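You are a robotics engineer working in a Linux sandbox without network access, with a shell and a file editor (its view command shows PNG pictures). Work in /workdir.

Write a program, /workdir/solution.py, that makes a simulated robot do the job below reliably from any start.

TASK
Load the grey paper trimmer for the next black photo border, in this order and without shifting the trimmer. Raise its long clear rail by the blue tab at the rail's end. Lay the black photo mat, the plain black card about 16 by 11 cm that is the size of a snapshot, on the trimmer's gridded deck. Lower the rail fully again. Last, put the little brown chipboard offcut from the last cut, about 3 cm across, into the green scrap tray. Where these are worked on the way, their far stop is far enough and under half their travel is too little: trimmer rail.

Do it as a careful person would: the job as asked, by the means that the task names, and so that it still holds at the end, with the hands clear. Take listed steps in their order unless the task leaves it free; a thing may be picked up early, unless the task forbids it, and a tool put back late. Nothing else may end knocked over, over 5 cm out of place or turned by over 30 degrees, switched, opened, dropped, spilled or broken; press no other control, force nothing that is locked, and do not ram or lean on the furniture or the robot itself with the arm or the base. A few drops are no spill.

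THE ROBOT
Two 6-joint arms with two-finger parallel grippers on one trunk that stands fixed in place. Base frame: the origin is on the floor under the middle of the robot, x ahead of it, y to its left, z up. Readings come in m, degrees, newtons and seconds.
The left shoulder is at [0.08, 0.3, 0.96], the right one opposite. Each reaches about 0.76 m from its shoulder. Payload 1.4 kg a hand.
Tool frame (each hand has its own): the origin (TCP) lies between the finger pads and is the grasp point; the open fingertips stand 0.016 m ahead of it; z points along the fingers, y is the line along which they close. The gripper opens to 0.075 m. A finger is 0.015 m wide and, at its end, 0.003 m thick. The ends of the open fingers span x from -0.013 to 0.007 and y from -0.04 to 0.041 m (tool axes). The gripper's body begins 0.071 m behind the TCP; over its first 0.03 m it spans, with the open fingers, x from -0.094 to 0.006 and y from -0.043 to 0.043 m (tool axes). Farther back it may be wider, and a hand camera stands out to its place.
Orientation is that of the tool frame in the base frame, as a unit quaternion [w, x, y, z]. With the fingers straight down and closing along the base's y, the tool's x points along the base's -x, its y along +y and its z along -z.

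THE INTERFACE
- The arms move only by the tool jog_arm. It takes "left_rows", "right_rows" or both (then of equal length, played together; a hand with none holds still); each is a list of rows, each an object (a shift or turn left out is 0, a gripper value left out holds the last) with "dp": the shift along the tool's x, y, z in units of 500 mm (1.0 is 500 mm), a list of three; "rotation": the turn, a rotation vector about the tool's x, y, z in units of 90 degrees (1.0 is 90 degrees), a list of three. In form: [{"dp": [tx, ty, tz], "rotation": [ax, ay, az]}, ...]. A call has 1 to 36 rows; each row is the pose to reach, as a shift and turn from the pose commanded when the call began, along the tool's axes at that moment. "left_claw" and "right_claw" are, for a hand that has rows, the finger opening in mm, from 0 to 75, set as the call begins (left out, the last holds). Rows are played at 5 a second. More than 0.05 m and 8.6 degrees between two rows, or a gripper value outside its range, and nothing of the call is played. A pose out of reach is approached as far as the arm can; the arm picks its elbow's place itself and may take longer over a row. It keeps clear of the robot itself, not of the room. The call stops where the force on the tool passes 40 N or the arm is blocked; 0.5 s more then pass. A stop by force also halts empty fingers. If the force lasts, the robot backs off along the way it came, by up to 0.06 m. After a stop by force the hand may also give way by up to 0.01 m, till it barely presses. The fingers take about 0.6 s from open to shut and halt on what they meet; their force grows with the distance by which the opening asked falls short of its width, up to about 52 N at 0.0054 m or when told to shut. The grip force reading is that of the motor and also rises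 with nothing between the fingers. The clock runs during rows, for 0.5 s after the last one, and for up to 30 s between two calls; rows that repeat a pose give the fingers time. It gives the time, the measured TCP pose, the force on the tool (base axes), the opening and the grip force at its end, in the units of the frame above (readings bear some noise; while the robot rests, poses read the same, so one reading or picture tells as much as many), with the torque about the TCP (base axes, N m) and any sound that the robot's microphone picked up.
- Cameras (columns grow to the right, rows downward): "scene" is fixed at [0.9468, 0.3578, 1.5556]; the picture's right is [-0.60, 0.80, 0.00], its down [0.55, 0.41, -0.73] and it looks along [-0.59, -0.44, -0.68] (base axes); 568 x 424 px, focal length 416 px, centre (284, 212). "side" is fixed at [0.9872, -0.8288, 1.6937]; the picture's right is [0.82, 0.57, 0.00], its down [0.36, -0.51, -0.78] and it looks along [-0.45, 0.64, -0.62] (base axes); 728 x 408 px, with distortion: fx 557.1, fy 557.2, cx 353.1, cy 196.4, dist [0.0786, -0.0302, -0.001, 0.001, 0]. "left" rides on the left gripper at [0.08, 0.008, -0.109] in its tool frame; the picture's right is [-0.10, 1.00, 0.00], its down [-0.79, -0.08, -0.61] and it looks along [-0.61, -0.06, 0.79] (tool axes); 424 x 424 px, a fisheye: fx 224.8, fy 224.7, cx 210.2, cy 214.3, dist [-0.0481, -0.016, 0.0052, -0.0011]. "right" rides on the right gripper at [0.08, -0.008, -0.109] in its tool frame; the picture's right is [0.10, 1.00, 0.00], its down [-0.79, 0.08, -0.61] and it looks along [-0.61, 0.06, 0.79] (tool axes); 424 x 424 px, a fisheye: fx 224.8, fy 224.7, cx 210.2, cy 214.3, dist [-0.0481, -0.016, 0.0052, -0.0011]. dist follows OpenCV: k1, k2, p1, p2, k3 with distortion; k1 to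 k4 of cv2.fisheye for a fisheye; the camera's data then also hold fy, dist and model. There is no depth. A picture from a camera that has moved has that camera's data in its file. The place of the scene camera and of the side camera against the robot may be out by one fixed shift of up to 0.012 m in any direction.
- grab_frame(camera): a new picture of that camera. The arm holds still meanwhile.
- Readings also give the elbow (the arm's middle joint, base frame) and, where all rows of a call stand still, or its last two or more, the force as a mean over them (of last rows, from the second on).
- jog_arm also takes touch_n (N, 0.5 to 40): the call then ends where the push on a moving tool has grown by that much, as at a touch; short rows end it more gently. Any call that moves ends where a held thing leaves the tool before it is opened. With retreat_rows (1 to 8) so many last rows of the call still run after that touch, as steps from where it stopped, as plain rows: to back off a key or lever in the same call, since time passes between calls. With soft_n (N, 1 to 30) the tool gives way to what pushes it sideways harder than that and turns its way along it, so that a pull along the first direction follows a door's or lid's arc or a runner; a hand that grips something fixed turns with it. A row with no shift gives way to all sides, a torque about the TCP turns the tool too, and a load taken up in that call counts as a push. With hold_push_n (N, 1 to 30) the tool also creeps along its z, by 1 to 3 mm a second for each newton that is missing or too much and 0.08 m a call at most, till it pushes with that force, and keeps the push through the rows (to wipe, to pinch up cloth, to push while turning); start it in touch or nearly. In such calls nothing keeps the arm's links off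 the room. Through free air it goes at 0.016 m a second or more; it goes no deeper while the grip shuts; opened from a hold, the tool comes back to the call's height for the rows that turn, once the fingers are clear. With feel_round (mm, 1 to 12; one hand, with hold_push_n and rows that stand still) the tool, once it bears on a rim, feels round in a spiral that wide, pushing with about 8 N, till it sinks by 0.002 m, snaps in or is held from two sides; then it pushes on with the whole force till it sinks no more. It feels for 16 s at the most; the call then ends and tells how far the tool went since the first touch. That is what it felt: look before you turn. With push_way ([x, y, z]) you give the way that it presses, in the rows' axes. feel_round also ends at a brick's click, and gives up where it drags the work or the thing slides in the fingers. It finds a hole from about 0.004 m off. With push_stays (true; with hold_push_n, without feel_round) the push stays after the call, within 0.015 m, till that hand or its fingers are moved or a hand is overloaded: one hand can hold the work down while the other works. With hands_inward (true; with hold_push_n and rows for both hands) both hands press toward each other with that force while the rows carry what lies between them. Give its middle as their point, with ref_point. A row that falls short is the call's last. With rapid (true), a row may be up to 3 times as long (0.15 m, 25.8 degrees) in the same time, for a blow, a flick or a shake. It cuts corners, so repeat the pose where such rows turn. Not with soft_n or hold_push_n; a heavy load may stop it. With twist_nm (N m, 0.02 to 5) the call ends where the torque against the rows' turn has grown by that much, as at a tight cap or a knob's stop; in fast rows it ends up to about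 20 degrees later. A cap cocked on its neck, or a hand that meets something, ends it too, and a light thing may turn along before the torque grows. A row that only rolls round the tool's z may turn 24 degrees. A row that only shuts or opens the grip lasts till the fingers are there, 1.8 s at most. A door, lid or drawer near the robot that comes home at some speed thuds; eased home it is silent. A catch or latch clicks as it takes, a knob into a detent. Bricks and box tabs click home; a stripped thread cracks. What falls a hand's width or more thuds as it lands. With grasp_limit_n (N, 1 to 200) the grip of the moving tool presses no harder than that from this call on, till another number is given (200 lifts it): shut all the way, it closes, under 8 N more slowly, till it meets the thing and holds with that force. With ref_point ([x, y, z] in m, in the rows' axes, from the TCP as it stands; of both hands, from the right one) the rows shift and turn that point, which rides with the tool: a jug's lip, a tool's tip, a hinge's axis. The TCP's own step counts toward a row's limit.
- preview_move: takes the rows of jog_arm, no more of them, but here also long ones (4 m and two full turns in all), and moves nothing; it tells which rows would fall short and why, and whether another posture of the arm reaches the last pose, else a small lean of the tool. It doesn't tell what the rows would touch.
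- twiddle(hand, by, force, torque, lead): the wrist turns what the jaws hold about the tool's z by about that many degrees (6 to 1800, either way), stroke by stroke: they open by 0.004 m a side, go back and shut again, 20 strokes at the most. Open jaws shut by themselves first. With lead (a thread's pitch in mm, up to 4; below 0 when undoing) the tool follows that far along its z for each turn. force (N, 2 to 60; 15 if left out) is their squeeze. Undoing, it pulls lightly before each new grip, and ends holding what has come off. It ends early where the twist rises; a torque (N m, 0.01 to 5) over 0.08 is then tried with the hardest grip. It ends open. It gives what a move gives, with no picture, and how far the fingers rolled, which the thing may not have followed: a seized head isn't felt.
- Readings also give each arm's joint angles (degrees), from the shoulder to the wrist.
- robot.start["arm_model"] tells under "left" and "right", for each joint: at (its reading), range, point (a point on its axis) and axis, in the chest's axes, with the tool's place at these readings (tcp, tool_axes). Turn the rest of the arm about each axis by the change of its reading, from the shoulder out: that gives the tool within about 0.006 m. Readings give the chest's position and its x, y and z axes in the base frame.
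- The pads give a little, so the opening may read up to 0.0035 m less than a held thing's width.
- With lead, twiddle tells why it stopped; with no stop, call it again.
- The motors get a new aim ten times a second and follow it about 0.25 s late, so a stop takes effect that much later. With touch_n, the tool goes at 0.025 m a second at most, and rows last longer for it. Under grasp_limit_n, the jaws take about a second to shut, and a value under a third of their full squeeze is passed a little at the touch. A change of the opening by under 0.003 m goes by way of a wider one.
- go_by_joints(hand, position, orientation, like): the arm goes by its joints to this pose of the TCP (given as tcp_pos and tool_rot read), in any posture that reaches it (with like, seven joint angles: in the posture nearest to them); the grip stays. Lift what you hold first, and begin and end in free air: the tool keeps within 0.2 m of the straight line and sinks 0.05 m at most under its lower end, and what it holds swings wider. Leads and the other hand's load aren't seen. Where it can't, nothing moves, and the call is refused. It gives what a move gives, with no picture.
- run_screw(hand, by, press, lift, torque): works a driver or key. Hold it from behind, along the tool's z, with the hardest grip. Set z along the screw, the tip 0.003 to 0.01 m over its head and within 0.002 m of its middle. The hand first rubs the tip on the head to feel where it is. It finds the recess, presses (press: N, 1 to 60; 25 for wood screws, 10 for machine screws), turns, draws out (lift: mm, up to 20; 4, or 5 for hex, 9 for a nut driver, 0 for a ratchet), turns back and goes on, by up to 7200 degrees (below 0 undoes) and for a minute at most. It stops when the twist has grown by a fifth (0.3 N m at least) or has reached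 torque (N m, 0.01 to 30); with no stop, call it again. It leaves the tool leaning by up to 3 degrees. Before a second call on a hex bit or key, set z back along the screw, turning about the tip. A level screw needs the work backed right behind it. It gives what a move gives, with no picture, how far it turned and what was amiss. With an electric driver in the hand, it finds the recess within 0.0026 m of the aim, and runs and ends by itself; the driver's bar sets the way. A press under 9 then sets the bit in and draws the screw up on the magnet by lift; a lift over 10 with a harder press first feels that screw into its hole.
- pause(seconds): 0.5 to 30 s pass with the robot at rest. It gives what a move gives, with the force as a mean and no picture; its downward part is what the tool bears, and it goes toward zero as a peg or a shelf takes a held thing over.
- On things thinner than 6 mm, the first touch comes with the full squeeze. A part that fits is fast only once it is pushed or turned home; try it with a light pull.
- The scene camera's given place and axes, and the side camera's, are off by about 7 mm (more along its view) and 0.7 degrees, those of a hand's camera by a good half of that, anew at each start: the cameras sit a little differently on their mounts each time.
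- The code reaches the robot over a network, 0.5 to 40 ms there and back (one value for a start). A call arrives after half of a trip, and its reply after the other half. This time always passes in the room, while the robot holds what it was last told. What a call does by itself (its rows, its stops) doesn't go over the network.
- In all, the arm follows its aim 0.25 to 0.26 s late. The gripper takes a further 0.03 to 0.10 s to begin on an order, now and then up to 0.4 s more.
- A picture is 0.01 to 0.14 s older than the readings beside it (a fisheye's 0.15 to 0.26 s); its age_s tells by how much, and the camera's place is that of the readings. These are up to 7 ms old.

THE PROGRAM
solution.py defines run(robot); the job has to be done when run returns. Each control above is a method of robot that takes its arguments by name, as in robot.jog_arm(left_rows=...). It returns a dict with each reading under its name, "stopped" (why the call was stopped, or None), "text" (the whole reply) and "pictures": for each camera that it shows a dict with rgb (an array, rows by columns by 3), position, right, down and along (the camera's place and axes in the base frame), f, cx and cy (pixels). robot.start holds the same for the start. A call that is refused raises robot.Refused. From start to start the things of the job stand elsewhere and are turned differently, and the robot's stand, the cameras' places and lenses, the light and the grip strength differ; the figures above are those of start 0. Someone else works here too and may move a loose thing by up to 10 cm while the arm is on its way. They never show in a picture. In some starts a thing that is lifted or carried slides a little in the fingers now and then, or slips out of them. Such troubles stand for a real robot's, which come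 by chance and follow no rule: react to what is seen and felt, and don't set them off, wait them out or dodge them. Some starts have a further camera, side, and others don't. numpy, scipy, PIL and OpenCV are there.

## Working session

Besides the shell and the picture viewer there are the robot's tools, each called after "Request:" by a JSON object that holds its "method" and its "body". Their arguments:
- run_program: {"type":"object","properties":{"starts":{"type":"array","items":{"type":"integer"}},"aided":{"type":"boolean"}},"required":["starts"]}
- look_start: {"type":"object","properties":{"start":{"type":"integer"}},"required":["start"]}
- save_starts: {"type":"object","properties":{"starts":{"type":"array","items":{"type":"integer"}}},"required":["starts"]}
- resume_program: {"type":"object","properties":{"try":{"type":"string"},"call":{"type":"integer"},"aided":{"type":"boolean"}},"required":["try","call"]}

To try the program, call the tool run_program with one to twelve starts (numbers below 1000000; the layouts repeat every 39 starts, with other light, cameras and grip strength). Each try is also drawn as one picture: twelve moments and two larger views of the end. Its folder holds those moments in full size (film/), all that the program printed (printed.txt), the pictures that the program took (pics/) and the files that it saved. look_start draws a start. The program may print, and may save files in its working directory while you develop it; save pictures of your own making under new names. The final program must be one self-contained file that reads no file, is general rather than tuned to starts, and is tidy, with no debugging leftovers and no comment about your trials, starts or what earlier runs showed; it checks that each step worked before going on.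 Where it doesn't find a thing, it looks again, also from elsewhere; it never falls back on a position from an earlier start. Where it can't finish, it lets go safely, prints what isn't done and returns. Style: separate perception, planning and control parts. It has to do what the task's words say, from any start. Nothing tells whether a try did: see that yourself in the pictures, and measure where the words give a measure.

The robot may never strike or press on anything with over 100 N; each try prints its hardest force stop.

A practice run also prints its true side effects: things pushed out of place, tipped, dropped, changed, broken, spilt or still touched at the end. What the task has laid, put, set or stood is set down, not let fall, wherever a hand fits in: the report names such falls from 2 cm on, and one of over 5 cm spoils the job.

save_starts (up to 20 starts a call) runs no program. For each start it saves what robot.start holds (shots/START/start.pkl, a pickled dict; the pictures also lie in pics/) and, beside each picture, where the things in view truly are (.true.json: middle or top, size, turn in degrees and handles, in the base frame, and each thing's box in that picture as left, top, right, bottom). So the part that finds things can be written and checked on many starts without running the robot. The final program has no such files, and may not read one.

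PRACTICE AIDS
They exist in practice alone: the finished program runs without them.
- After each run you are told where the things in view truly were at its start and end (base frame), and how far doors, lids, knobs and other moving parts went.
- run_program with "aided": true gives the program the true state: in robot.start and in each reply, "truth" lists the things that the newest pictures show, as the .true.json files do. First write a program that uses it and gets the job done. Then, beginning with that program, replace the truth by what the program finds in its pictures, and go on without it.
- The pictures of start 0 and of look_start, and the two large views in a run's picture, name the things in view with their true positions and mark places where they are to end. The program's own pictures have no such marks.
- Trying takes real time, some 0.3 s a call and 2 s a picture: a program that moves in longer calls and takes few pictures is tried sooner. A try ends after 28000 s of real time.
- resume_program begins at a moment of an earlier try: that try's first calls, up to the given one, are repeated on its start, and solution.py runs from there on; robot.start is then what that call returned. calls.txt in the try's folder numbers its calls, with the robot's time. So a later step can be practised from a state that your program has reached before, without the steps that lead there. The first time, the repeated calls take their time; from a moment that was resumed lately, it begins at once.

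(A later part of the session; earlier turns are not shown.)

Request:
{"method": "run_program", "body": {"starts": [11700,11740,11780,11823,11864,11905,11946,11988,12029,12072,12114,12162]}}

```text
start 11700: the program ran to its end; ended at 377 s after 151 calls; force stops 0; side effects: none; picture: runs/061_start11700/film.png
truly, at the start (base frame, m): trimmer rail middle [0.595, -0.143, 0.774], turned to -0.0 degrees (shut 0.0, open 100.0); black photo mat middle [0.417, 0.092, 0.762], its own corners [[0.323, 0.113, 0.76], [0.432, -0.004, 0.76], [0.512, 0.071, 0.76], [0.403, 0.188, 0.76]], 100% lying open; trimmer deck top [0.563, -0.097, 0.771], turned -45.0 degrees; chipboard offcut middle [0.488, 0.142, 0.761], turned -38.0 degrees; green scrap tray middle [0.563, 0.191, 0.775], turned -51.0 degrees; hills snapshot middle [0.428, 0.357, 0.762], its own corners [[0.339, 0.379, 0.76], [0.441, 0.267, 0.76], [0.516, 0.335, 0.76], [0.415, 0.448, 0.76]], 100% lying open; beach snapshot middle [0.283, 0.255, 0.762], its own corners [[0.192, 0.266, 0.76], [0.307, 0.166, 0.76], [0.374, 0.243, 0.76], [0.259, 0.343, 0.761]], 100% lying open; rubber brayer middle [0.388, 0.495, 0.772], turned -42.0 degrees; journal card middle [0.513, 0.491, 0.761], its own corners [[0.45, 0.479, 0.76], [0.506, 0.428, 0.76], [0.575, 0.504, 0.76], [0.519, 0.555, 0.76]], 100% lying open; rubber roller middle [0.438, 0.552, 0.776], turned to -0.1 degrees (shut 0.0, open 360.0); paper trimmer middle [0.563, -0.091, 0.77], turned -45.0 degrees; narrow black mat middle [0.597, 0.477, 0.761], its own corners [[0.515, 0.41, 0.76], [0.536, 0.391, 0.76], [0.68, 0.544, 0.76], [0.659, 0.564, 0.76]], 100% lying open; swing-out ruler middle [0.496, -0.008, 0.768], turned to 0.0 degrees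 (shut 0.0, open 90.0); fern card middle [0.72, 0.225, 0.763], its own corners [[0.671, 0.185, 0.76], [0.744, 0.166, 0.763], [0.77, 0.264, 0.762], [0.697, 0.284, 0.76]], 100% lying open; cream card blank middle [0.569, 0.654, 0.762], its own corners [[0.557, 0.564, 0.76], [0.658, 0.672, 0.76], [0.581, 0.744, 0.76], [0.48, 0.636, 0.76]], 100% lying open; black feather die-cut middle [0.793, 0.228, 0.763], turned -25.0 degrees
truly, at the end (base frame, m): trimmer rail middle [0.596, -0.144, 0.774], turned to 0.1 degrees (shut 0.0, open 100.0); black photo mat middle [0.558, -0.104, 0.772], its own corners [[0.567, -0.008, 0.773], [0.464, -0.13, 0.772], [0.548, -0.201, 0.77], [0.651, -0.078, 0.773]], 100% lying open; trimmer deck top [0.564, -0.098, 0.771], turned -45.0 degrees; chipboard offcut middle [0.558, 0.191, 0.765], turned -114.0 degrees; green scrap tray middle [0.563, 0.191, 0.775], turned -51.0 degrees; rubber brayer middle [0.388, 0.495, 0.772], turned -42.0 degrees; rubber roller middle [0.438, 0.552, 0.776], turned to -0.1 degrees (shut 0.0, open 360.0); hills snapshot middle [0.428, 0.357, 0.762], its own corners [[0.339, 0.379, 0.76], [0.441, 0.267, 0.76], [0.516, 0.335, 0.76], [0.415, 0.448, 0.76]], 100% lying open; journal card middle [0.513, 0.491, 0.761], its own corners [[0.45, 0.479, 0.76], [0.506, 0.428, 0.76], [0.575, 0.504, 0.76], [0.519, 0.555, 0.76]], 100% lying open; beach snapshot middle [0.283, 0.255, 0.762], its own corners [[0.192, 0.266, 0.76], [0.307, 0.166, 0.76], [0.374, 0.243, 0.76], [0.259, 0.343, 0.761]], 100% lying open
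truly, parts that move: trimmer rail turns from 0 (shut) to 100 (open) degrees: -0 at the start, -0 to 99.7 on the way, 0.1 at the end; rubber roller turns from 0 (shut) to 360 (open) degrees: -0.1 at the start, -0.1 to -0.1 on the way, -0.1 at the end; swing-out ruler turns from 0 (shut) to 90 (open) degrees: 0 at the start, 0 to 0 on the way, 0 at the end; width stop slides from 0 (shut) to 90 (open) mm: 0 at the start, 0 to 0 on the way, 0 at the end

start 11740: the program ran to its end; ended at 326 s after 128 calls; force stops 0; side effects: none; picture: runs/061_start11740/film.png
truly, at the start (base frame, m): trimmer rail middle [0.56, -0.037, 0.774], turned to -0.0 degrees (shut 0.0, open 100.0); black photo mat middle [0.382, 0.198, 0.762], its own corners [[0.287, 0.219, 0.76], [0.396, 0.102, 0.76], [0.477, 0.177, 0.76], [0.368, 0.294, 0.76]], 100% lying open; trimmer deck top [0.528, 0.009, 0.771], turned -45.0 degrees; chipboard offcut middle [0.324, 0.291, 0.761], turned -91.0 degrees; green scrap tray middle [0.536, 0.392, 0.775], turned -139.0 degrees; beach snapshot middle [0.247, 0.361, 0.762], its own corners [[0.157, 0.372, 0.76], [0.271, 0.272, 0.76], [0.338, 0.349, 0.76], [0.224, 0.449, 0.761]], 100% lying open; hills snapshot middle [0.392, 0.463, 0.762], its own corners [[0.304, 0.485, 0.76], [0.405, 0.373, 0.76], [0.481, 0.441, 0.76], [0.38, 0.554, 0.76]], 100% lying open; swing-out ruler middle [0.461, 0.098, 0.768], turned to 0.0 degrees (shut 0.0, open 90.0); rubber brayer middle [0.353, 0.601, 0.772], turned -42.0 degrees; fern card middle [0.685, 0.331, 0.763], its own corners [[0.635, 0.291, 0.76], [0.708, 0.272, 0.763], [0.735, 0.37, 0.762], [0.662, 0.39, 0.76]], 100% lying open; journal card middle [0.477, 0.598, 0.761],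 its own corners [[0.415, 0.585, 0.76], [0.471, 0.534, 0.76], [0.54, 0.61, 0.76], [0.483, 0.661, 0.76]], 100% lying open; width stop middle [0.654, 0.117, 0.779], slid to 0.0 (shut 0.0, open 0.09); paper trimmer middle [0.528, 0.015, 0.77], turned -45.0 degrees; narrow black mat middle [0.562, 0.583, 0.761], its own corners [[0.48, 0.516, 0.76], [0.501, 0.497, 0.76], [0.644, 0.65, 0.76], [0.623, 0.67, 0.76]], 100% lying open; rubber roller middle [0.403, 0.658, 0.776], turned to -0.1 degrees (shut 0.0, open 360.0); black feather die-cut middle [0.758, 0.334, 0.763], turned -25.0 degrees
truly, at the end (base frame, m): trimmer rail middle [0.56, -0.038, 0.774], turned to 0.1 degrees (shut 0.0, open 100.0); black photo mat middle [0.528, 0.01, 0.772], its own corners [[0.538, 0.106, 0.773], [0.434, -0.015, 0.769], [0.518, -0.087, 0.77], [0.622, 0.035, 0.774]], 100% lying open; trimmer deck top [0.528, 0.009, 0.771], turned -45.0 degrees; chipboard offcut middle [0.538, 0.395, 0.765], turned -79.0 degrees; green scrap tray middle [0.536, 0.392, 0.775], turned -139.0 degrees; rubber brayer middle [0.353, 0.601, 0.772], turned -42.0 degrees; hills snapshot middle [0.392, 0.463, 0.762], its own corners [[0.304, 0.485, 0.76], [0.405, 0.373, 0.76], [0.481, 0.441, 0.76], [0.38, 0.554, 0.76]], 100% lying open; rubber roller middle [0.403, 0.658, 0.776], turned to -0.1 degrees (shut 0.0, open 360.0); beach snapshot middle [0.247, 0.361, 0.762], its own corners [[0.157, 0.372, 0.76], [0.271, 0.272, 0.76], [0.338, 0.349, 0.76], [0.224, 0.449, 0.761]], 100% lying open; journal card middle [0.477, 0.598, 0.761], its own corners [[0.415, 0.585, 0.76], [0.471, 0.534, 0.76], [0.54, 0.61, 0.76], [0.483, 0.661, 0.76]], 100% lying open
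truly, parts that move: trimmer rail turns from 0 (shut) to 100 (open) degrees: -0 at the start, -0 to 98.9 on the way, 0.1 at the end; swing-out ruler turns from 0 (shut) to 90 (open) degrees: 0 at the start, 0 to 0 on the way, 0 at the end; width stop slides from 0 (shut) to 90 (open) mm: 0 at the start, 0 to 0 on the way, 0 at the end; rubber roller turns from 0 (shut) to 360 (open) degrees: -0.1 at the start, -0.1 to -0.1 on the way, -0.1 at the end

start 11780: the program ran to its end; ended at 330 s after 130 calls; force stops 0; side effects: none; picture: runs/061_start11780/film.png
truly, at the start (base frame, m): trimmer rail middle [0.56, -0.108, 0.774], turned to -0.0 degrees (shut 0.0, open 100.0); black photo mat middle [0.382, 0.127, 0.762], its own corners [[0.287, 0.148, 0.76], [0.396, 0.031, 0.76], [0.477, 0.106, 0.76], [0.368, 0.223, 0.76]], 100% lying open; trimmer deck top [0.528, -0.061, 0.771], turned -45.0 degrees; chipboard offcut middle [0.464, 0.249, 0.761], turned 11.0 degrees; green scrap tray middle [0.552, 0.361, 0.775], turned -128.0 degrees; hills snapshot middle [0.392, 0.392, 0.762], its own corners [[0.304, 0.415, 0.76], [0.405, 0.302, 0.76], [0.481, 0.37, 0.76], [0.38, 0.483, 0.76]], 100% lying open; beach snapshot middle [0.247, 0.29, 0.762], its own corners [[0.157, 0.301, 0.76], [0.271, 0.202, 0.76], [0.338, 0.279, 0.76], [0.224, 0.378, 0.761]], 100% lying open; rubber brayer middle [0.353, 0.531, 0.772], turned -42.0 degrees; journal card middle [0.477, 0.527, 0.761], its own corners [[0.415, 0.515, 0.76], [0.471, 0.464, 0.76], [0.54, 0.539, 0.76], [0.483, 0.59, 0.76]], 100% lying open; paper trimmer middle [0.528, -0.055, 0.77], turned -45.0 degrees; narrow black mat middle [0.562, 0.513, 0.761], its own corners [[0.48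, 0.446, 0.76], [0.501, 0.426, 0.76], [0.644, 0.579, 0.76], [0.623, 0.599, 0.76]], 100% lying open; swing-out ruler middle [0.461, 0.027, 0.768], turned to 0.0 degrees (shut 0.0, open 90.0); rubber roller middle [0.403, 0.587, 0.776], turned to -0.1 degrees (shut 0.0, open 360.0); fern card middle [0.685, 0.26, 0.763], its own corners [[0.635, 0.221, 0.76], [0.708, 0.201, 0.763], [0.735, 0.3, 0.762], [0.662, 0.319, 0.76]], 100% lying open; width stop middle [0.654, 0.046, 0.779], slid to 0.0 (shut 0.0, open 0.09); black feather die-cut middle [0.758, 0.263, 0.763], turned -25.0 degrees
truly, at the end (base frame, m): trimmer rail middle [0.56, -0.108, 0.774], turned to 0.1 degrees (shut 0.0, open 100.0); black photo mat middle [0.528, -0.065, 0.772], its own corners [[0.547, 0.03, 0.773], [0.433, -0.081, 0.769], [0.509, -0.16, 0.77], [0.624, -0.049, 0.773]], 100% lying open; trimmer deck top [0.528, -0.061, 0.771], turned -45.0 degrees; chipboard offcut middle [0.55, 0.362, 0.765], turned 25.0 degrees; green scrap tray middle [0.552, 0.361, 0.775], turned -128.0 degrees; rubber brayer middle [0.353, 0.531, 0.772], turned -42.0 degrees; rubber roller middle [0.403, 0.587, 0.776], turned to -0.1 degrees (shut 0.0, open 360.0); hills snapshot middle [0.392, 0.392, 0.762], its own corners [[0.304, 0.415, 0.76], [0.405, 0.302, 0.76], [0.481, 0.37, 0.76], [0.38, 0.483, 0.76]], 100% lying open; journal card middle [0.477, 0.527, 0.761], its own corners [[0.415, 0.515, 0.76], [0.471, 0.464, 0.76], [0.54, 0.539, 0.76], [0.483, 0.59, 0.76]], 100% lying open; beach snapshot middle [0.247, 0.29, 0.762], its own corners [[0.157, 0.301, 0.76], [0.271, 0.202, 0.76], [0.338, 0.279, 0.76], [0.224, 0.378, 0.761]], 100% lying open
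truly, parts that move: trimmer rail turns from 0 (shut) to 100 (open) degrees: -0 at the start, -0 to 98.9 on the way, 0.1 at the end; swing-out ruler turns from 0 (shut) to 90 (open) degrees: 0 at the start, 0 to 0 on the way, 0 at the end; rubber roller turns from 0 (shut) to 360 (open) degrees: -0.1 at the start, -0.1 to -0.1 on the way, -0.1 at the end; width stop slides from 0 (shut) to 90 (open) mm: 0 at the start, 0 to 0 on the way, 0 at the end

start 11823: the program ran to its end; ended at 302 s after 127 calls; force stops 0; side effects: none; picture: runs/061_start11823/film.png
truly, at the start (base frame, m): trimmer rail middle [0.522, 0.37, 0.774], turned to -0.0 degrees (shut 0.0, open 100.0); black photo mat middle [0.23, 0.41, 0.762], its own corners [[0.148, 0.358, 0.76], [0.308, 0.352, 0.76], [0.312, 0.462, 0.76], [0.152, 0.468, 0.76]], 100% lying open; trimmer deck top [0.467, 0.38, 0.771], turned 0.0 degrees; chipboard offcut middle [0.146, 0.483, 0.761], turned 60.0 degrees; green scrap tray middle [0.202, 0.605, 0.775], turned -68.0 degrees; swing-out ruler middle [0.357, 0.395, 0.768], turned to 0.0 degrees (shut 0.0, open 90.0); paper trimmer middle [0.462, 0.384, 0.77], turned 0.0 degrees; width stop middle [0.48, 0.545, 0.779], slid to 0.0 (shut 0.0, open 0.09); beach snapshot middle [0.02, 0.43, 0.762], its own corners [[-0.052, 0.374, 0.76], [0.099, 0.384, 0.76], [0.092, 0.486, 0.76], [-0.059, 0.476, 0.761]], 100% lying open; fern card middle [0.35, 0.718, 0.763], its own corners [[0.343, 0.655, 0.76], [0.409, 0.693, 0.763], [0.358, 0.781, 0.762], [0.292, 0.743, 0.76]], 100% lying open
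truly, at the end (base frame, m): trimmer rail middle [0.522, 0.37, 0.774], turned to 0.1 degrees (shut 0.0, open 100.0); black photo mat middle [0.463, 0.38, 0.772], its own corners [[0.39, 0.315, 0.77], [0.549, 0.335, 0.77], [0.535, 0.444, 0.773], [0.377, 0.424, 0.773]], 100% lying open; trimmer deck top [0.467, 0.38, 0.771], turned 0.0 degrees; chipboard offcut middle [0.199, 0.604, 0.765], turned 61.0 degrees; green scrap tray middle [0.202, 0.605, 0.775], turned -68.0 degrees; swing-out ruler middle [0.357, 0.395, 0.768], turned to 0.0 degrees (shut 0.0, open 90.0); width stop middle [0.48, 0.545, 0.779], slid to 0.0 (shut 0.0, open 0.09); hills snapshot middle [0.05, 0.605, 0.762], its own corners [[-0.028, 0.558, 0.76], [0.123, 0.55, 0.76], [0.128, 0.652, 0.76], [-0.023, 0.66, 0.76]], 100% lying open; fern card middle [0.35, 0.718, 0.763], its own corners [[0.343, 0.655, 0.76], [0.409, 0.693, 0.763], [0.358, 0.781, 0.762], [0.292, 0.743, 0.76]], 100% lying open; beach snapshot middle [0.02, 0.43, 0.762], its own corners [[-0.052, 0.374, 0.76], [0.099, 0.384, 0.76], [0.092, 0.486, 0.76], [-0.059, 0.476, 0.761]], 100% lying open; paper trimmer middle [0.462, 0.384, 0.77], turned 0.0 degrees
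truly, parts that move: trimmer rail turns from 0 (shut) to 100 (open) degrees: -0 at the start, -0 to 99.3 on the way, 0.1 at the end; swing-out ruler turns from 0 (shut) to 90 (open) degrees: 0 at the start, 0 to 0 on the way, 0 at the end; width stop slides from 0 (shut) to 90 (open) mm: 0 at the start, 0 to 0 on the way, 0 at the end; rubber roller turns from 0 (shut) to 360 (open) degrees: -0.1 at the start, -0.1 to -0.1 on the way, -0.1 at the end

start 11864: the program ran to its end; ended at 371 s after 148 calls; force stops 0; side effects: none; picture: runs/061_start11864/film.png
truly, at the start (base frame, m): trimmer rail middle [0.631, -0.037, 0.774], turned to -0.0 degrees (shut 0.0, open 100.0); black photo mat middle [0.453, 0.198, 0.762], its own corners [[0.358, 0.219, 0.76], [0.467, 0.102, 0.76], [0.547, 0.177, 0.76], [0.438, 0.294, 0.76]], 100% lying open; trimmer deck top [0.599, 0.009, 0.771], turned -45.0 degrees; chipboard offcut middle [0.616, 0.282, 0.761], turned -5.0 degrees; green scrap tray middle [0.556, 0.346, 0.775], turned 39.0 degrees; beach snapshot middle [0.318, 0.361, 0.762], its own corners [[0.227, 0.372, 0.76], [0.342, 0.272, 0.76], [0.409, 0.349, 0.76], [0.294, 0.449, 0.761]], 100% lying open; hills snapshot middle [0.463, 0.463, 0.762], its own corners [[0.375, 0.485, 0.76], [0.476, 0.373, 0.76], [0.552, 0.441, 0.76], [0.45, 0.554, 0.76]], 100% lying open; swing-out ruler middle [0.532, 0.098, 0.768], turned to 0.0 degrees (shut 0.0, open 90.0); rubber brayer middle [0.424, 0.601, 0.772], turned -42.0 degrees; journal card middle [0.548, 0.598, 0.761], its own corners [[0.486, 0.585, 0.76], [0.542, 0.534, 0.76], [0.61, 0.61, 0.76], [0.554, 0.661, 0.76]], 100% lying open; paper trimmer middle [0.598, 0.015, 0.77], turned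 -45.0 degrees; rubber roller middle [0.474, 0.658, 0.776], turned to -0.1 degrees (shut 0.0, open 360.0); fern card middle [0.756, 0.331, 0.763], its own corners [[0.706, 0.291, 0.76], [0.779, 0.272, 0.763], [0.805, 0.37, 0.762], [0.732, 0.39, 0.76]], 100% lying open; narrow black mat middle [0.633, 0.583, 0.761], its own corners [[0.551, 0.516, 0.76], [0.572, 0.497, 0.76], [0.715, 0.65, 0.76], [0.694, 0.67, 0.76]], 100% lying open; width stop middle [0.725, 0.117, 0.779], slid to 0.0 (shut 0.0, open 0.09)
truly, at the end (base frame, m): trimmer rail middle [0.631, -0.037, 0.774], turned to 0.1 degrees (shut 0.0, open 100.0); black photo mat middle [0.603, 0.007, 0.772], its own corners [[0.621, 0.103, 0.774], [0.508, -0.011, 0.77], [0.586, -0.088, 0.77], [0.699, 0.025, 0.774]], 100% lying open; trimmer deck top [0.599, 0.009, 0.771], turned -45.0 degrees; chipboard offcut middle [0.558, 0.351, 0.765], turned 24.0 degrees; green scrap tray middle [0.556, 0.346, 0.775], turned 39.0 degrees; rubber brayer middle [0.424, 0.601, 0.772], turned -42.0 degrees; beach snapshot middle [0.318, 0.361, 0.762], its own corners [[0.227, 0.372, 0.76], [0.342, 0.272, 0.76], [0.409, 0.349, 0.76], [0.294, 0.449, 0.761]], 100% lying open; hills snapshot middle [0.463, 0.463, 0.762], its own corners [[0.375, 0.485, 0.76], [0.476, 0.373, 0.76], [0.552, 0.441, 0.76], [0.45, 0.554, 0.76]], 100% lying open; rubber roller middle [0.474, 0.658, 0.776], turned to -0.1 degrees (shut 0.0, open 360.0)
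truly, parts that move: trimmer rail turns from 0 (shut) to 100 (open) degrees: -0 at the start, -0 to 99.3 on the way, 0.1 at the end; swing-out ruler turns from 0 (shut) to 90 (open) degrees: 0 at the start, 0 to 0 on the way, 0 at the end; rubber roller turns from 0 (shut) to 360 (open) degrees: -0.1 at the start, -0.1 to -0.1 on the way, -0.1 at the end; width stop slides from 0 (shut) to 90 (open) mm: 0 at the start, 0 to 0 on the way, 0 at the end

start 11905: the program ran to its end; ended at 122 s after 61 calls; force stops 0; side effects: none; picture: runs/061_start11905/film.png
truly, at the start (base frame, m): trimmer rail middle [0.595, -0.002, 0.774], turned to -0.0 degrees (shut 0.0, open 100.0); black photo mat middle [0.417, 0.233, 0.762], its own corners [[0.323, 0.254, 0.76], [0.432, 0.137, 0.76], [0.512, 0.212, 0.76], [0.403, 0.329, 0.76]], 100% lying open; trimmer deck top [0.563, 0.045, 0.771], turned -45.0 degrees; chipboard offcut middle [0.457, 0.356, 0.761], turned -125.0 degrees; green scrap tray middle [0.557, 0.451, 0.775], turned 46.0 degrees; beach snapshot middle [0.283, 0.396, 0.762], its own corners [[0.192, 0.407, 0.76], [0.307, 0.308, 0.76], [0.374, 0.385, 0.76], [0.259, 0.484, 0.761]], 100% lying open; swing-out ruler middle [0.496, 0.133, 0.768], turned to 0.0 degrees (shut 0.0, open 90.0); hills snapshot middle [0.428, 0.498, 0.762], its own corners [[0.339, 0.521, 0.76], [0.441, 0.408, 0.76], [0.516, 0.476, 0.76], [0.415, 0.589, 0.76]], 100% lying open; paper trimmer middle [0.563, 0.051, 0.77], turned -45.0 degrees; rubber brayer middle [0.388, 0.637, 0.772], turned -42.0 degrees; width stop middle [0.689, 0.152, 0.779], slid to 0.0 (shut 0.0, open 0.09); fern card middle [0.72, 0.366, 0.763], its own corners [[0.671, 0.327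, 0.76], [0.744, 0.307, 0.763], [0.77, 0.406, 0.762], [0.697, 0.425, 0.76]], 100% lying open; journal card middle [0.513, 0.633, 0.761], its own corners [[0.45, 0.621, 0.76], [0.506, 0.57, 0.76], [0.575, 0.645, 0.76], [0.519, 0.696, 0.76]], 100% lying open; narrow black mat middle [0.597, 0.619, 0.761], its own corners [[0.515, 0.552, 0.76], [0.536, 0.532, 0.76], [0.68, 0.686, 0.76], [0.659, 0.705, 0.76]], 100% lying open; rubber roller middle [0.438, 0.693, 0.776], turned to -0.1 degrees (shut 0.0, open 360.0); black feather die-cut middle [0.793, 0.369, 0.763], turned -25.0 degrees
truly, at the end (base frame, m): trimmer rail middle [0.745, 0.148, 0.97], turned to 99.2 degrees (shut 0.0, open 100.0); black photo mat middle [0.417, 0.233, 0.762], its own corners [[0.323, 0.254, 0.76], [0.432, 0.137, 0.76], [0.512, 0.212, 0.76], [0.403, 0.329, 0.76]], 100% lying open; trimmer deck top [0.564, 0.044, 0.771], turned -45.0 degrees; chipboard offcut middle [0.457, 0.356, 0.761], turned -125.0 degrees; green scrap tray middle [0.557, 0.451, 0.775], turned 46.0 degrees; swing-out ruler middle [0.496, 0.132, 0.768], turned to 0.0 degrees (shut 0.0, open 90.0); paper trimmer middle [0.563, 0.05, 0.77], turned -45.0 degrees; width stop middle [0.689, 0.152, 0.779], slid to 0.0 (shut 0.0, open 0.09); beach snapshot middle [0.283, 0.396, 0.762], its own corners [[0.192, 0.407, 0.76], [0.307, 0.308, 0.76], [0.374, 0.385, 0.76], [0.259, 0.484, 0.761]], 100% lying open; fern card middle [0.72, 0.366, 0.763], its own corners [[0.671, 0.327, 0.76], [0.744, 0.307, 0.763], [0.77, 0.406, 0.762], [0.697, 0.425, 0.76]], 100% lying open
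truly, parts that move: trimmer rail turns from 0 (shut) to 100 (open) degrees: -0 at the start, -0 to 99.5 on the way, 99.2 at the end; swing-out ruler turns from 0 (shut) to 90 (open) degrees: 0 at the start, 0 to 0 on the way, 0 at the end; width stop slides from 0 (shut) to 90 (open) mm: 0 at the start, 0 to 0 on the way, 0 at the end; rubber roller turns from 0 (shut) to 360 (open) degrees: -0.1 at the start, -0.1 to -0.1 on the way, -0.1 at the end
Could not raise the rail: row 17 steps farther than a row can; nothing moved.
Not done: raise the rail; lay the mat on the deck; lower the rail; put the offcut into the tray

start 11946: the program ran to its end; ended at 313 s after 127 calls; force stops 0; side effects: none; picture: runs/061_start11946/film.png
truly, at the start (base frame, m): trimmer rail middle [0.595, -0.072, 0.774], turned to -0.0 degrees (shut 0.0, open 100.0); black photo mat middle [0.417, 0.163, 0.762], its own corners [[0.323, 0.183, 0.76], [0.432, 0.067, 0.76], [0.512, 0.142, 0.76], [0.403, 0.258, 0.76]], 100% lying open; trimmer deck top [0.563, -0.026, 0.771], turned -45.0 degrees; chipboard offcut middle [0.541, 0.221, 0.761], turned -9.0 degrees; green scrap tray middle [0.591, 0.356, 0.775], turned -112.0 degrees; beach snapshot middle [0.283, 0.325, 0.762], its own corners [[0.192, 0.337, 0.76], [0.307, 0.237, 0.76], [0.374, 0.314, 0.76], [0.259, 0.414, 0.761]], 100% lying open; hills snapshot middle [0.428, 0.428, 0.762], its own corners [[0.339, 0.45, 0.76], [0.441, 0.337, 0.76], [0.516, 0.405, 0.76], [0.415, 0.518, 0.76]], 100% lying open; rubber brayer middle [0.388, 0.566, 0.772], turned -42.0 degrees; swing-out ruler middle [0.496, 0.062, 0.768], turned to 0.0 degrees (shut 0.0, open 90.0); journal card middle [0.513, 0.562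, 0.761], its own corners [[0.45, 0.55, 0.76], [0.506, 0.499, 0.76], [0.575, 0.575, 0.76], [0.519, 0.625, 0.76]], 100% lying open; narrow black mat middle [0.597, 0.548, 0.761], its own corners [[0.515, 0.481, 0.76], [0.536, 0.461, 0.76], [0.68, 0.615, 0.76], [0.659, 0.635, 0.76]], 100% lying open; rubber roller middle [0.438, 0.622, 0.776], turned to -0.1 degrees (shut 0.0, open 360.0); paper trimmer middle [0.563, -0.02, 0.77], turned -45.0 degrees; fern card middle [0.72, 0.296, 0.763], its own corners [[0.671, 0.256, 0.76], [0.744, 0.236, 0.763], [0.77, 0.335, 0.762], [0.697, 0.355, 0.76]], 100% lying open; width stop middle [0.689, 0.081, 0.779], slid to 0.0 (shut 0.0, open 0.09); black feather die-cut middle [0.793, 0.298, 0.763], turned -25.0 degrees
truly, at the end (base frame, m): trimmer rail middle [0.595, -0.073, 0.774], turned to 0.1 degrees (shut 0.0, open 100.0); black photo mat middle [0.566, -0.025, 0.772], its own corners [[0.58, 0.071, 0.774], [0.472, -0.047, 0.77], [0.553, -0.121, 0.77], [0.661, -0.003, 0.774]], 100% lying open; trimmer deck top [0.564, -0.026, 0.771], turned -45.0 degrees; chipboard offcut middle [0.589, 0.354, 0.765], turned 5.0 degrees; green scrap tray middle [0.591, 0.356, 0.775], turned -112.0 degrees; rubber brayer middle [0.388, 0.566, 0.772], turned -42.0 degrees; rubber roller middle [0.438, 0.622, 0.776], turned to -0.1 degrees (shut 0.0, open 360.0); beach snapshot middle [0.283, 0.325, 0.762], its own corners [[0.192, 0.337, 0.76], [0.307, 0.237, 0.76], [0.374, 0.314, 0.76], [0.259, 0.414, 0.761]], 100% lying open; hills snapshot middle [0.428, 0.428, 0.762], its own corners [[0.339, 0.45, 0.76], [0.441, 0.337, 0.76], [0.516, 0.405, 0.76], [0.415, 0.518, 0.76]], 100% lying open; journal card middle [0.513, 0.562, 0.761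], its own corners [[0.45, 0.55, 0.76], [0.506, 0.499, 0.76], [0.575, 0.575, 0.76], [0.519, 0.625, 0.76]], 100% lying open
truly, parts that move: trimmer rail turns from 0 (shut) to 100 (open) degrees: -0 at the start, -0 to 98.9 on the way, 0.1 at the end; swing-out ruler turns from 0 (shut) to 90 (open) degrees: 0 at the start, 0 to 0 on the way, 0 at the end; rubber roller turns from 0 (shut) to 360 (open) degrees: -0.1 at the start, -0.1 to -0.1 on the way, -0.1 at the end; width stop slides from 0 (shut) to 90 (open) mm: 0 at the start, 0 to 0 on the way, 0 at the end

start 11988: the program ran to its end; ended at 416 s after 152 calls; force stops 0; side effects: none; picture: runs/061_start11988/film.png
truly, at the start (base frame, m): trimmer rail middle [0.472, 0.42, 0.774], turned to -0.0 degrees (shut 0.0, open 100.0); black photo mat middle [0.18, 0.46, 0.762], its own corners [[0.098, 0.408, 0.76], [0.258, 0.402, 0.76], [0.262, 0.512, 0.76], [0.102, 0.518, 0.76]], 100% lying open; trimmer deck top [0.417, 0.43, 0.771], turned 0.0 degrees; chipboard offcut middle [0.034, 0.555, 0.761], turned -35.0 degrees; green scrap tray middle [0.182, 0.654, 0.775], turned 174.0 degrees; fern card middle [0.3, 0.768, 0.763], its own corners [[0.293, 0.705, 0.76], [0.359, 0.743, 0.763], [0.308, 0.831, 0.762], [0.242, 0.793, 0.76]], 100% lying open; hills snapshot middle [0.0, 0.655, 0.762], its own corners [[-0.078, 0.608, 0.76], [0.073, 0.6, 0.76], [0.078, 0.702, 0.76], [-0.073, 0.71, 0.76]], 100% lying open; swing-out ruler middle [0.307, 0.445, 0.768], turned to 0.0 degrees (shut 0.0, open 90.0); width stop middle [0.43, 0.595, 0.779], slid to 0.0 (shut 0.0, open 0.09); black feather die-cut middle [0.35, 0.822, 0.763], turned 20.0 degrees; beach snapshot middle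 [-0.03, 0.48, 0.762], its own corners [[-0.102, 0.424, 0.76], [0.049, 0.434, 0.76], [0.042, 0.536, 0.76], [-0.109, 0.526, 0.761]], 100% lying open; narrow black mat middle [0.035, 0.86, 0.761], its own corners [[0.024, 0.755, 0.76], [0.053, 0.756, 0.76], [0.046, 0.965, 0.76], [0.017, 0.964, 0.76]], 100% lying open; journal card middle [-0.035, 0.81, 0.761], its own corners [[-0.071, 0.757, 0.76], [0.005, 0.761, 0.76], [0.0, 0.863, 0.76], [-0.076, 0.859, 0.76]], 100% lying open; black compass die-cut middle [0.367, 0.852, 0.763], turned -3.0 degrees; black wheel die-cut middle [0.354, 0.885, 0.763], turned 0.0 degrees; paper trimmer middle [0.412, 0.434, 0.77], turned 0.0 degrees
truly, at the end (base frame, m): trimmer rail middle [0.472, 0.42, 0.774], turned to 0.1 degrees (shut 0.0, open 100.0); black photo mat middle [0.41, 0.359, 0.77], its own corners [[0.483, 0.422, 0.771], [0.324, 0.405, 0.771], [0.336, 0.296, 0.768], [0.495, 0.313, 0.769]], 100% lying open; trimmer deck top [0.417, 0.43, 0.771], turned 0.0 degrees; chipboard offcut middle [0.18, 0.657, 0.765], turned -59.0 degrees; green scrap tray middle [0.182, 0.654, 0.775], turned 175.0 degrees; swing-out ruler middle [0.307, 0.445, 0.768], turned to 0.0 degrees (shut 0.0, open 90.0); width stop middle [0.43, 0.595, 0.779], slid to 0.0 (shut 0.0, open 0.09); paper trimmer middle [0.413, 0.434, 0.77], turned 0.0 degrees; fern card middle [0.3, 0.768, 0.763], its own corners [[0.293, 0.705, 0.76], [0.359, 0.743, 0.763], [0.308, 0.831, 0.762], [0.242, 0.793, 0.76]], 100% lying open
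truly, parts that move: trimmer rail turns from 0 (shut) to 100 (open) degrees: -0 at the start, -0 to 99.9 on the way, 0.1 at the end; swing-out ruler turns from 0 (shut) to 90 (open) degrees: 0 at the start, 0 to 0 on the way, 0 at the end; width stop slides from 0 (shut) to 90 (open) mm: 0 at the start, 0 to 0 on the way, 0 at the end; rubber roller turns from 0 (shut) to 360 (open) degrees: -0.1 at the start, -0.1 to -0.1 on the way, -0.1 at the end

start 12029: the program ran to its end; ended at 329 s after 133 calls; force stops 0; side effects: none; picture: runs/061_start12029/film.png
truly, at the start (base frame, m): trimmer rail middle [0.631, -0.037, 0.774], turned to -0.0 degrees (shut 0.0, open 100.0); black photo mat middle [0.453, 0.198, 0.762], its own corners [[0.358, 0.219, 0.76], [0.467, 0.102, 0.76], [0.547, 0.177, 0.76], [0.438, 0.294, 0.76]], 100% lying open; trimmer deck top [0.599, 0.009, 0.771], turned -45.0 degrees; chipboard offcut middle [0.543, 0.246, 0.761], turned -171.0 degrees; green scrap tray middle [0.578, 0.363, 0.775], turned 47.0 degrees; beach snapshot middle [0.318, 0.361, 0.762], its own corners [[0.227, 0.372, 0.76], [0.342, 0.272, 0.76], [0.409, 0.349, 0.76], [0.294, 0.449, 0.761]], 100% lying open; hills snapshot middle [0.463, 0.463, 0.762], its own corners [[0.375, 0.485, 0.76], [0.476, 0.373, 0.76], [0.552, 0.441, 0.76], [0.45, 0.554, 0.76]], 100% lying open; swing-out ruler middle [0.532, 0.098, 0.768], turned to 0.0 degrees (shut 0.0, open 90.0); rubber brayer middle [0.424, 0.601, 0.772], turned -42.0 degrees; journal card middle [0.548, 0.598, 0.761], its own corners [[0.486, 0.585, 0.76], [0.542, 0.534, 0.76], [0.61, 0.61, 0.76], [0.554, 0.661, 0.76]], 100% lying open; paper trimmer middle [0.598, 0.015, 0.77],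 turned -45.0 degrees; rubber roller middle [0.474, 0.658, 0.776], turned to -0.1 degrees (shut 0.0, open 360.0); fern card middle [0.756, 0.331, 0.763], its own corners [[0.706, 0.291, 0.76], [0.779, 0.272, 0.763], [0.805, 0.37, 0.762], [0.732, 0.39, 0.76]], 100% lying open; narrow black mat middle [0.633, 0.583, 0.761], its own corners [[0.551, 0.516, 0.76], [0.572, 0.497, 0.76], [0.715, 0.65, 0.76], [0.694, 0.67, 0.76]], 100% lying open; width stop middle [0.725, 0.117, 0.779], slid to 0.0 (shut 0.0, open 0.09); black feather die-cut middle [0.828, 0.334, 0.763], turned -25.0 degrees
truly, at the end (base frame, m): trimmer rail middle [0.631, -0.037, 0.774], turned to 0.1 degrees (shut 0.0, open 100.0); black photo mat middle [0.603, 0.007, 0.772], its own corners [[0.619, 0.103, 0.774], [0.507, -0.011, 0.77], [0.586, -0.088, 0.77], [0.698, 0.026, 0.774]], 100% lying open; trimmer deck top [0.599, 0.009, 0.771], turned -45.0 degrees; chipboard offcut middle [0.652, 0.408, 0.765], turned -134.0 degrees; green scrap tray middle [0.636, 0.391, 0.775], turned 47.0 degrees; rubber brayer middle [0.424, 0.601, 0.772], turned -42.0 degrees; beach snapshot middle [0.318, 0.361, 0.762], its own corners [[0.227, 0.372, 0.76], [0.342, 0.272, 0.76], [0.409, 0.349, 0.76], [0.294, 0.449, 0.761]], 100% lying open; hills snapshot middle [0.463, 0.463, 0.762], its own corners [[0.375, 0.485, 0.76], [0.476, 0.373, 0.76], [0.552, 0.441, 0.76], [0.45, 0.554, 0.76]], 100% lying open; rubber roller middle [0.474, 0.658, 0.776], turned to -0.1 degrees (shut 0.0, open 360.0)
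truly, parts that move: trimmer rail turns from 0 (shut) to 100 (open) degrees: -0 at the start, -0 to 99.9 on the way, 0.1 at the end; swing-out ruler turns from 0 (shut) to 90 (open) degrees: 0 at the start, 0 to 0 on the way, 0 at the end; rubber roller turns from 0 (shut) to 360 (open) degrees: -0.1 at the start, -0.1 to -0.1 on the way, -0.1 at the end; width stop slides from 0 (shut) to 90 (open) mm: 0 at the start, 0 to 0 on the way, 0 at the end

start 12072: the program ran to its end; ended at 306 s after 126 calls; force stops 0; side effects: none; picture: runs/061_start12072/film.png
truly, at the start (base frame, m): trimmer rail middle [0.522, 0.42, 0.774], turned to -0.0 degrees (shut 0.0, open 100.0); black photo mat middle [0.23, 0.46, 0.762], its own corners [[0.148, 0.408, 0.76], [0.308, 0.402, 0.76], [0.312, 0.512, 0.76], [0.152, 0.518, 0.76]], 100% lying open; trimmer deck top [0.467, 0.43, 0.771], turned 0.0 degrees; chipboard offcut middle [0.088, 0.583, 0.761], turned 56.0 degrees; green scrap tray middle [0.253, 0.605, 0.775], turned -126.0 degrees; hills snapshot middle [0.05, 0.655, 0.762], its own corners [[-0.028, 0.608, 0.76], [0.123, 0.6, 0.76], [0.128, 0.702, 0.76], [-0.023, 0.71, 0.76]], 100% lying open; fern card middle [0.35, 0.768, 0.763], its own corners [[0.343, 0.705, 0.76], [0.409, 0.743, 0.763], [0.358, 0.831, 0.762], [0.292, 0.793, 0.76]], 100% lying open; beach snapshot middle [0.02, 0.48, 0.762], its own corners [[-0.052, 0.424, 0.76], [0.099, 0.434, 0.76], [0.092, 0.536, 0.76], [-0.059, 0.526, 0.761]], 100% lying open; swing-out ruler middle [0.357, 0.445, 0.768], turned to 0.0 degrees (shut 0.0, open 90.0); journal card middle [0.015, 0.81, 0.761], its own corners [[-0.021, 0.757, 0.76], [0.055, 0.761, 0.76], [0.05, 0.863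, 0.76], [-0.026, 0.859, 0.76]], 100% lying open; narrow black mat middle [0.085, 0.86, 0.761], its own corners [[0.074, 0.755, 0.76], [0.103, 0.756, 0.76], [0.096, 0.965, 0.76], [0.067, 0.964, 0.76]], 100% lying open; rubber brayer middle [-0.076, 0.725, 0.772], turned 3.0 degrees; width stop middle [0.48, 0.595, 0.779], slid to 0.0 (shut 0.0, open 0.09); rubber roller middle [-0.08, 0.8, 0.776], turned to -0.1 degrees (shut 0.0, open 360.0); black compass die-cut middle [0.417, 0.852, 0.763], turned -3.0 degrees; paper trimmer middle [0.462, 0.434, 0.77], turned 0.0 degrees
truly, at the end (base frame, m): trimmer rail middle [0.523, 0.42, 0.774], turned to 0.1 degrees (shut 0.0, open 100.0); black photo mat middle [0.465, 0.43, 0.772], its own corners [[0.39, 0.368, 0.77], [0.55, 0.383, 0.77], [0.54, 0.492, 0.773], [0.381, 0.478, 0.773]], 100% lying open; trimmer deck top [0.467, 0.43, 0.771], turned 0.0 degrees; chipboard offcut middle [0.249, 0.603, 0.765], turned 26.0 degrees; green scrap tray middle [0.253, 0.605, 0.775], turned -126.0 degrees; swing-out ruler middle [0.357, 0.445, 0.768], turned to 0.0 degrees (shut 0.0, open 90.0); width stop middle [0.48, 0.595, 0.779], slid to 0.0 (shut 0.0, open 0.09); paper trimmer middle [0.463, 0.434, 0.77], turned 0.0 degrees; beach snapshot middle [0.02, 0.48, 0.762], its own corners [[-0.052, 0.424, 0.76], [0.099, 0.434, 0.76], [0.092, 0.536, 0.76], [-0.059, 0.526, 0.761]], 100% lying open; hills snapshot middle [0.05, 0.655, 0.762], its own corners [[-0.028, 0.608, 0.76], [0.124, 0.6, 0.76], [0.129, 0.702, 0.76], [-0.023, 0.71, 0.76]], 100% lying open; fern card middle [0.35, 0.768, 0.763], its own corners [[0.343, 0.705, 0.76], [0.409, 0.743, 0.763], [0.358, 0.831, 0.762], [0.292, 0.793, 0.76]], 100% lying open
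truly, parts that move: trimmer rail turns from 0 (shut) to 100 (open) degrees: -0 at the start, -0 to 99.8 on the way, 0.1 at the end; swing-out ruler turns from 0 (shut) to 90 (open) degrees: 0 at the start, 0 to 0 on the way, 0 at the end; width stop slides from 0 (shut) to 90 (open) mm: 0 at the start, 0 to 0 on the way, 0 at the end; rubber roller turns from 0 (shut) to 360 (open) degrees: -0.1 at the start, -0.1 to -0.1 on the way, -0.1 at the end

start 12114: the program ran to its end; ended at 325 s after 128 calls; force stops 0; side effects: none; picture: runs/061_start12114/film.png
truly, at the start (base frame, m): trimmer rail middle [0.56, -0.037, 0.774], turned to -0.0 degrees (shut 0.0, open 100.0); black photo mat middle [0.382, 0.198, 0.762], its own corners [[0.287, 0.219, 0.76], [0.396, 0.102, 0.76], [0.477, 0.177, 0.76], [0.368, 0.294, 0.76]], 100% lying open; trimmer deck top [0.528, 0.009, 0.771], turned -45.0 degrees; chipboard offcut middle [0.511, 0.208, 0.761], turned 1.0 degrees; green scrap tray middle [0.575, 0.397, 0.775], turned -143.0 degrees; hills snapshot middle [0.392, 0.463, 0.762], its own corners [[0.304, 0.485, 0.76], [0.405, 0.373, 0.76], [0.481, 0.441, 0.76], [0.38, 0.554, 0.76]], 100% lying open; beach snapshot middle [0.247, 0.361, 0.762], its own corners [[0.157, 0.372, 0.76], [0.271, 0.272, 0.76], [0.338, 0.349, 0.76], [0.224, 0.449, 0.761]], 100% lying open; swing-out ruler middle [0.461, 0.098, 0.768], turned to 0.0 degrees (shut 0.0, open 90.0); rubber brayer middle [0.353, 0.601, 0.772], turned -42.0 degrees; fern card middle [0.685, 0.331, 0.763], its own corners [[0.635, 0.291, 0.76], [0.708, 0.272, 0.763], [0.735, 0.37, 0.762], [0.662, 0.39, 0.76]], 100% lying open; journal card middle [0.477, 0.598, 0.761], its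 own corners [[0.415, 0.585, 0.76], [0.471, 0.534, 0.76], [0.54, 0.61, 0.76], [0.483, 0.661, 0.76]], 100% lying open; width stop middle [0.654, 0.117, 0.779], slid to 0.0 (shut 0.0, open 0.09); paper trimmer middle [0.528, 0.015, 0.77], turned -45.0 degrees; narrow black mat middle [0.562, 0.583, 0.761], its own corners [[0.48, 0.516, 0.76], [0.501, 0.497, 0.76], [0.644, 0.65, 0.76], [0.623, 0.67, 0.76]], 100% lying open; rubber roller middle [0.403, 0.658, 0.776], turned to -0.1 degrees (shut 0.0, open 360.0); black compass die-cut middle [0.791, 0.343, 0.763], turned -48.0 degrees
truly, at the end (base frame, m): trimmer rail middle [0.56, -0.037, 0.774], turned to 0.1 degrees (shut 0.0, open 100.0); black photo mat middle [0.529, 0.007, 0.772], its own corners [[0.54, 0.103, 0.773], [0.435, -0.017, 0.769], [0.517, -0.09, 0.77], [0.623, 0.031, 0.774]], 100% lying open; trimmer deck top [0.528, 0.009, 0.771], turned -45.0 degrees; chipboard offcut middle [0.567, 0.395, 0.765], turned 20.0 degrees; green scrap tray middle [0.574, 0.399, 0.775], turned -143.0 degrees; rubber brayer middle [0.353, 0.601, 0.772], turned -42.0 degrees; hills snapshot middle [0.392, 0.463, 0.762], its own corners [[0.304, 0.485, 0.76], [0.405, 0.373, 0.76], [0.481, 0.441, 0.76], [0.38, 0.554, 0.76]], 100% lying open; beach snapshot middle [0.247, 0.361, 0.762], its own corners [[0.157, 0.372, 0.76], [0.271, 0.272, 0.76], [0.338, 0.349, 0.76], [0.224, 0.449, 0.761]], 100% lying open; rubber roller middle [0.403, 0.658, 0.776], turned to -0.1 degrees (shut 0.0, open 360.0); journal card middle [0.477, 0.598, 0.761], its own corners [[0.415, 0.585, 0.76], [0.471, 0.534, 0.76], [0.54, 0.61, 0.76], [0.483, 0.661, 0.76]], 100% lying open
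truly, parts that move: trimmer rail turns from 0 (shut) to 100 (open) degrees: -0 at the start, -0 to 99.1 on the way, 0.1 at the end; swing-out ruler turns from 0 (shut) to 90 (open) degrees: 0 at the start, 0 to 0 on the way, 0 at the end; width stop slides from 0 (shut) to 90 (open) mm: 0 at the start, 0 to 0 on the way, 0 at the end; rubber roller turns from 0 (shut) to 360 (open) degrees: -0.1 at the start, -0.1 to -0.1 on the way, -0.1 at the end

start 12162: the program ran to its end; ended at 331 s after 128 calls; force stops 0; side effects: none; picture: runs/061_start12162/film.png
truly, at the start (base frame, m): trimmer rail middle [0.595, -0.072, 0.774], turned to -0.0 degrees (shut 0.0, open 100.0); black photo mat middle [0.417, 0.163, 0.762], its own corners [[0.323, 0.183, 0.76], [0.432, 0.067, 0.76], [0.512, 0.142, 0.76], [0.403, 0.258, 0.76]], 100% lying open; trimmer deck top [0.563, -0.026, 0.771], turned -45.0 degrees; chipboard offcut middle [0.575, 0.206, 0.761], turned 68.0 degrees; green scrap tray middle [0.6, 0.353, 0.775], turned -153.0 degrees; beach snapshot middle [0.283, 0.325, 0.762], its own corners [[0.192, 0.337, 0.76], [0.307, 0.237, 0.76], [0.374, 0.314, 0.76], [0.259, 0.414, 0.761]], 100% lying open; hills snapshot middle [0.428, 0.428, 0.762], its own corners [[0.339, 0.45, 0.76], [0.441, 0.337, 0.76], [0.516, 0.405, 0.76], [0.415, 0.518, 0.76]], 100% lying open; rubber brayer middle [0.388, 0.566, 0.772], turned -42.0 degrees; swing-out ruler middle [0.496, 0.062, 0.768], turned to 0.0 degrees (shut 0.0, open 90.0); journal card middle [0.513, 0.562, 0.761], its own corners [[0.45, 0.55, 0.76], [0.506, 0.499, 0.76], [0.575, 0.575, 0.76], [0.519, 0.625, 0.76]], 100% lying open; narrow black mat middle [0.597, 0.548, 0.761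], its own corners [[0.515, 0.481, 0.76], [0.536, 0.461, 0.76], [0.68, 0.615, 0.76], [0.659, 0.635, 0.76]], 100% lying open; rubber roller middle [0.438, 0.622, 0.776], turned to -0.1 degrees (shut 0.0, open 360.0); paper trimmer middle [0.563, -0.02, 0.77], turned -45.0 degrees; fern card middle [0.72, 0.296, 0.763], its own corners [[0.671, 0.256, 0.76], [0.744, 0.236, 0.763], [0.77, 0.335, 0.762], [0.697, 0.355, 0.76]], 100% lying open; width stop middle [0.689, 0.081, 0.779], slid to 0.0 (shut 0.0, open 0.09); black feather die-cut middle [0.793, 0.298, 0.763], turned -25.0 degrees
truly, at the end (base frame, m): trimmer rail middle [0.595, -0.073, 0.774], turned to 0.1 degrees (shut 0.0, open 100.0); black photo mat middle [0.565, -0.028, 0.772], its own corners [[0.577, 0.069, 0.773], [0.471, -0.051, 0.769], [0.553, -0.124, 0.77], [0.66, -0.004, 0.774]], 100% lying open; trimmer deck top [0.564, -0.026, 0.771], turned -45.0 degrees; chipboard offcut middle [0.594, 0.353, 0.765], turned 81.0 degrees; green scrap tray middle [0.6, 0.353, 0.775], turned -153.0 degrees; rubber brayer middle [0.388, 0.566, 0.772], turned -42.0 degrees; rubber roller middle [0.438, 0.622, 0.776], turned to -0.1 degrees (shut 0.0, open 360.0); hills snapshot middle [0.428, 0.428, 0.762], its own corners [[0.339, 0.45, 0.76], [0.441, 0.337, 0.76], [0.516, 0.405, 0.76], [0.415, 0.518, 0.76]], 100% lying open; beach snapshot middle [0.283, 0.325, 0.762], its own corners [[0.192, 0.337, 0.76], [0.307, 0.237, 0.76], [0.374, 0.314, 0.76], [0.259, 0.414, 0.761]], 100% lying open; journal card middle [0.513, 0.562, 0.761], its own corners [[0.45, 0.55, 0.76], [0.506, 0.499, 0.76], [0.575, 0.575, 0.76], [0.519, 0.625, 0.76]], 100% lying open
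truly, parts that move: trimmer rail turns from 0 (shut) to 100 (open) degrees: -0 at the start, -0 to 99.3 on the way, 0.1 at the end; swing-out ruler turns from 0 (shut) to 90 (open) degrees: 0 at the start, 0 to 0 on the way, 0 at the end; rubber roller turns from 0 (shut) to 360 (open) degrees: -0.1 at the start, -0.1 to -0.1 on the way, -0.1 at the end; width stop slides from 0 (shut) to 90 (open) mm: 0 at the start, 0 to 0 on the way, 0 at the end
```

```bash
cd /workdir; sed -n 24,62p runs/061_start11905/calls.txt | cut -c1-170; ls runs/061_start11905/pics | grep png | tr '\n' ' '; grep -n "def posture" -A52 src/c_planning.py; cat runs/061_start11905/pics/$(ls runs/061_start11905/pics | grep left.json | tail -1) | head -c 600
```

```text
24 55.9 s grab_frame
25 57.6 s jog_arm
26 59.8 s jog_arm
27 62.2 s jog_arm
28 62.3 s grab_frame
29 64.5 s jog_arm
30 66.4 s jog_arm
31 75.4 s jog_arm
32 83.2 s jog_arm
33 84.1 s jog_arm
34 86.0 s jog_arm
35 89.1 s jog_arm
36 94.7 s jog_arm
37 96.7 s jog_arm
38 96.7 s grab_frame
39 98.8 s pause
40 100.6 s jog_arm
41 102.4 s pause
42 104.5 s jog_arm
43 106.5 s jog_arm
44 108.2 s jog_arm
45 109.9 s jog_arm
46 110.0 s grab_frame
47 112.1 s pause
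48 113.8 s jog_arm
49 115.7 s jog_arm
50 117.4 s jog_arm
51 117.5 s grab_frame
52 119.6 s pause
53 121.3 s jog_arm
000_left.png 000_right.png 000_scene.png 000_side.png 001_scene.png 002_side.png 005_scene.png 006_side.png 009_left.png 012_left.png 015_left.png 017_left.png 020_left.png 023_left.png 026_left.png 029_left.png 030_scene.png 031_side.png 036_left.png 050_left.png 063_left.png 071_left.png 158:    def posture(self, goal):
159-        """The best posture for the goal, whatever the arm's present one."""
160-        pose, seeds = Pose(goal.point - goal.R @ goal.spot, goal.R), []
161-        swivel = self.kinematics.axes[0, 2] * self.azimuth(pose([0, 0, -0.17]))
162-        for wrist in (0.9, -0.3):
163-            guess = np.array([swivel, 0.6, 1.5, wrist, np.pi / 2, 0])
164-            seeds.append(self.kinematics.inverse(pose, guess, self.low, self.high))
165-        return self.solve(goal, min(seeds, key=lambda seed: seed[1])[0])
166-
167-    def along(self, goals, seed, step=0.02, tolerance=TOLERANCE):
168-        """Postures along straight lines through the goals, or None where that cannot be done."""
169-        line = goals[:1]
170-        for start, end in zip(goals, goals[1:]):
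171-            size = max(np.linalg.norm(end.point - start.point),
172-                       0.12 * np.linalg.norm(turn_vector(end.R @ start.R.T)))
173-            line += [start.towards(end, share) for share in shares(size / step)]
174-        postures = [self.solve(line[0], seed)]
175-        for start, end in zip(line, line[1:]):
176-            if postures[-1].miss > tolerance:
177-                return None
178-            q = postures[-1].q
179-            reached = self.solve(end, q)
180-            # Near the wrist's singularity the joints go far, and would stray from the line.
181-            postures += [self.solve(start.towards(end, share), q + share * (reached.q - q), 3)
182-                         for share in shares(np.abs(reached.q - q).max() / (14 * step))[:-1]]
183-            postures.append(reached)
184-        return postures if max(posture.miss for posture in postures) < tolerance else None
185-
186-    def transit(self, start, end, opening):
187-        """Waypoints in joint space from one posture to another through free air."""
188-        def room(q):
189-            return self.gaps(q, opening, in_air=True)[1]
190-
191-        needed = np.minimum(np.minimum(room(start), room(end)) - 0.003, 0.035)
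192-
193-        def clear(a, b):
194-            steps = np.linspace(a, b, int(np.abs(b - a).max() / 0.04) + 2)
195-            return all((room(q) > needed).all() for q in steps[::-1])
196-
197-        rng = np.random.default_rng(0)
198-        for spread in np.linspace(0, 0.8, 400):
199-            via = np.clip((start + end) / 2 + spread * rng.normal(size=6), self.low, self.high)
200-            if clear(start, via) and clear(end, via):
201-                return [via, end]
202-        return None
203-
204-
205-def look_goal(planner, point, distance, lean, roll):
206-    """The hand camera looking past the fingers at a point."""
207-    spot = planner.world.mounts[planner.side](distance * unit([0, -0.25, 1]))
208-    return Goal(point, planner.leaning(point, lean, roll), WIDE_OPEN, spot, (5, 5, 5), 0.04)
209-
210-
{"position": [0.3651, 0.1286, 0.9492], "right": [0.6015, 0.7989, -0.0068], "down": [0.394, -0.2891, 0.8724], "along": [0.695, -0.5274, -0.4886], "f": 224.8, "cx": 210.2, "cy": 214.3, "fy": 224.7, "dist": [-0.0481, -0.016, 0.0052, -0.0011], "model": "fisheye", "age_s": 0.203}
```

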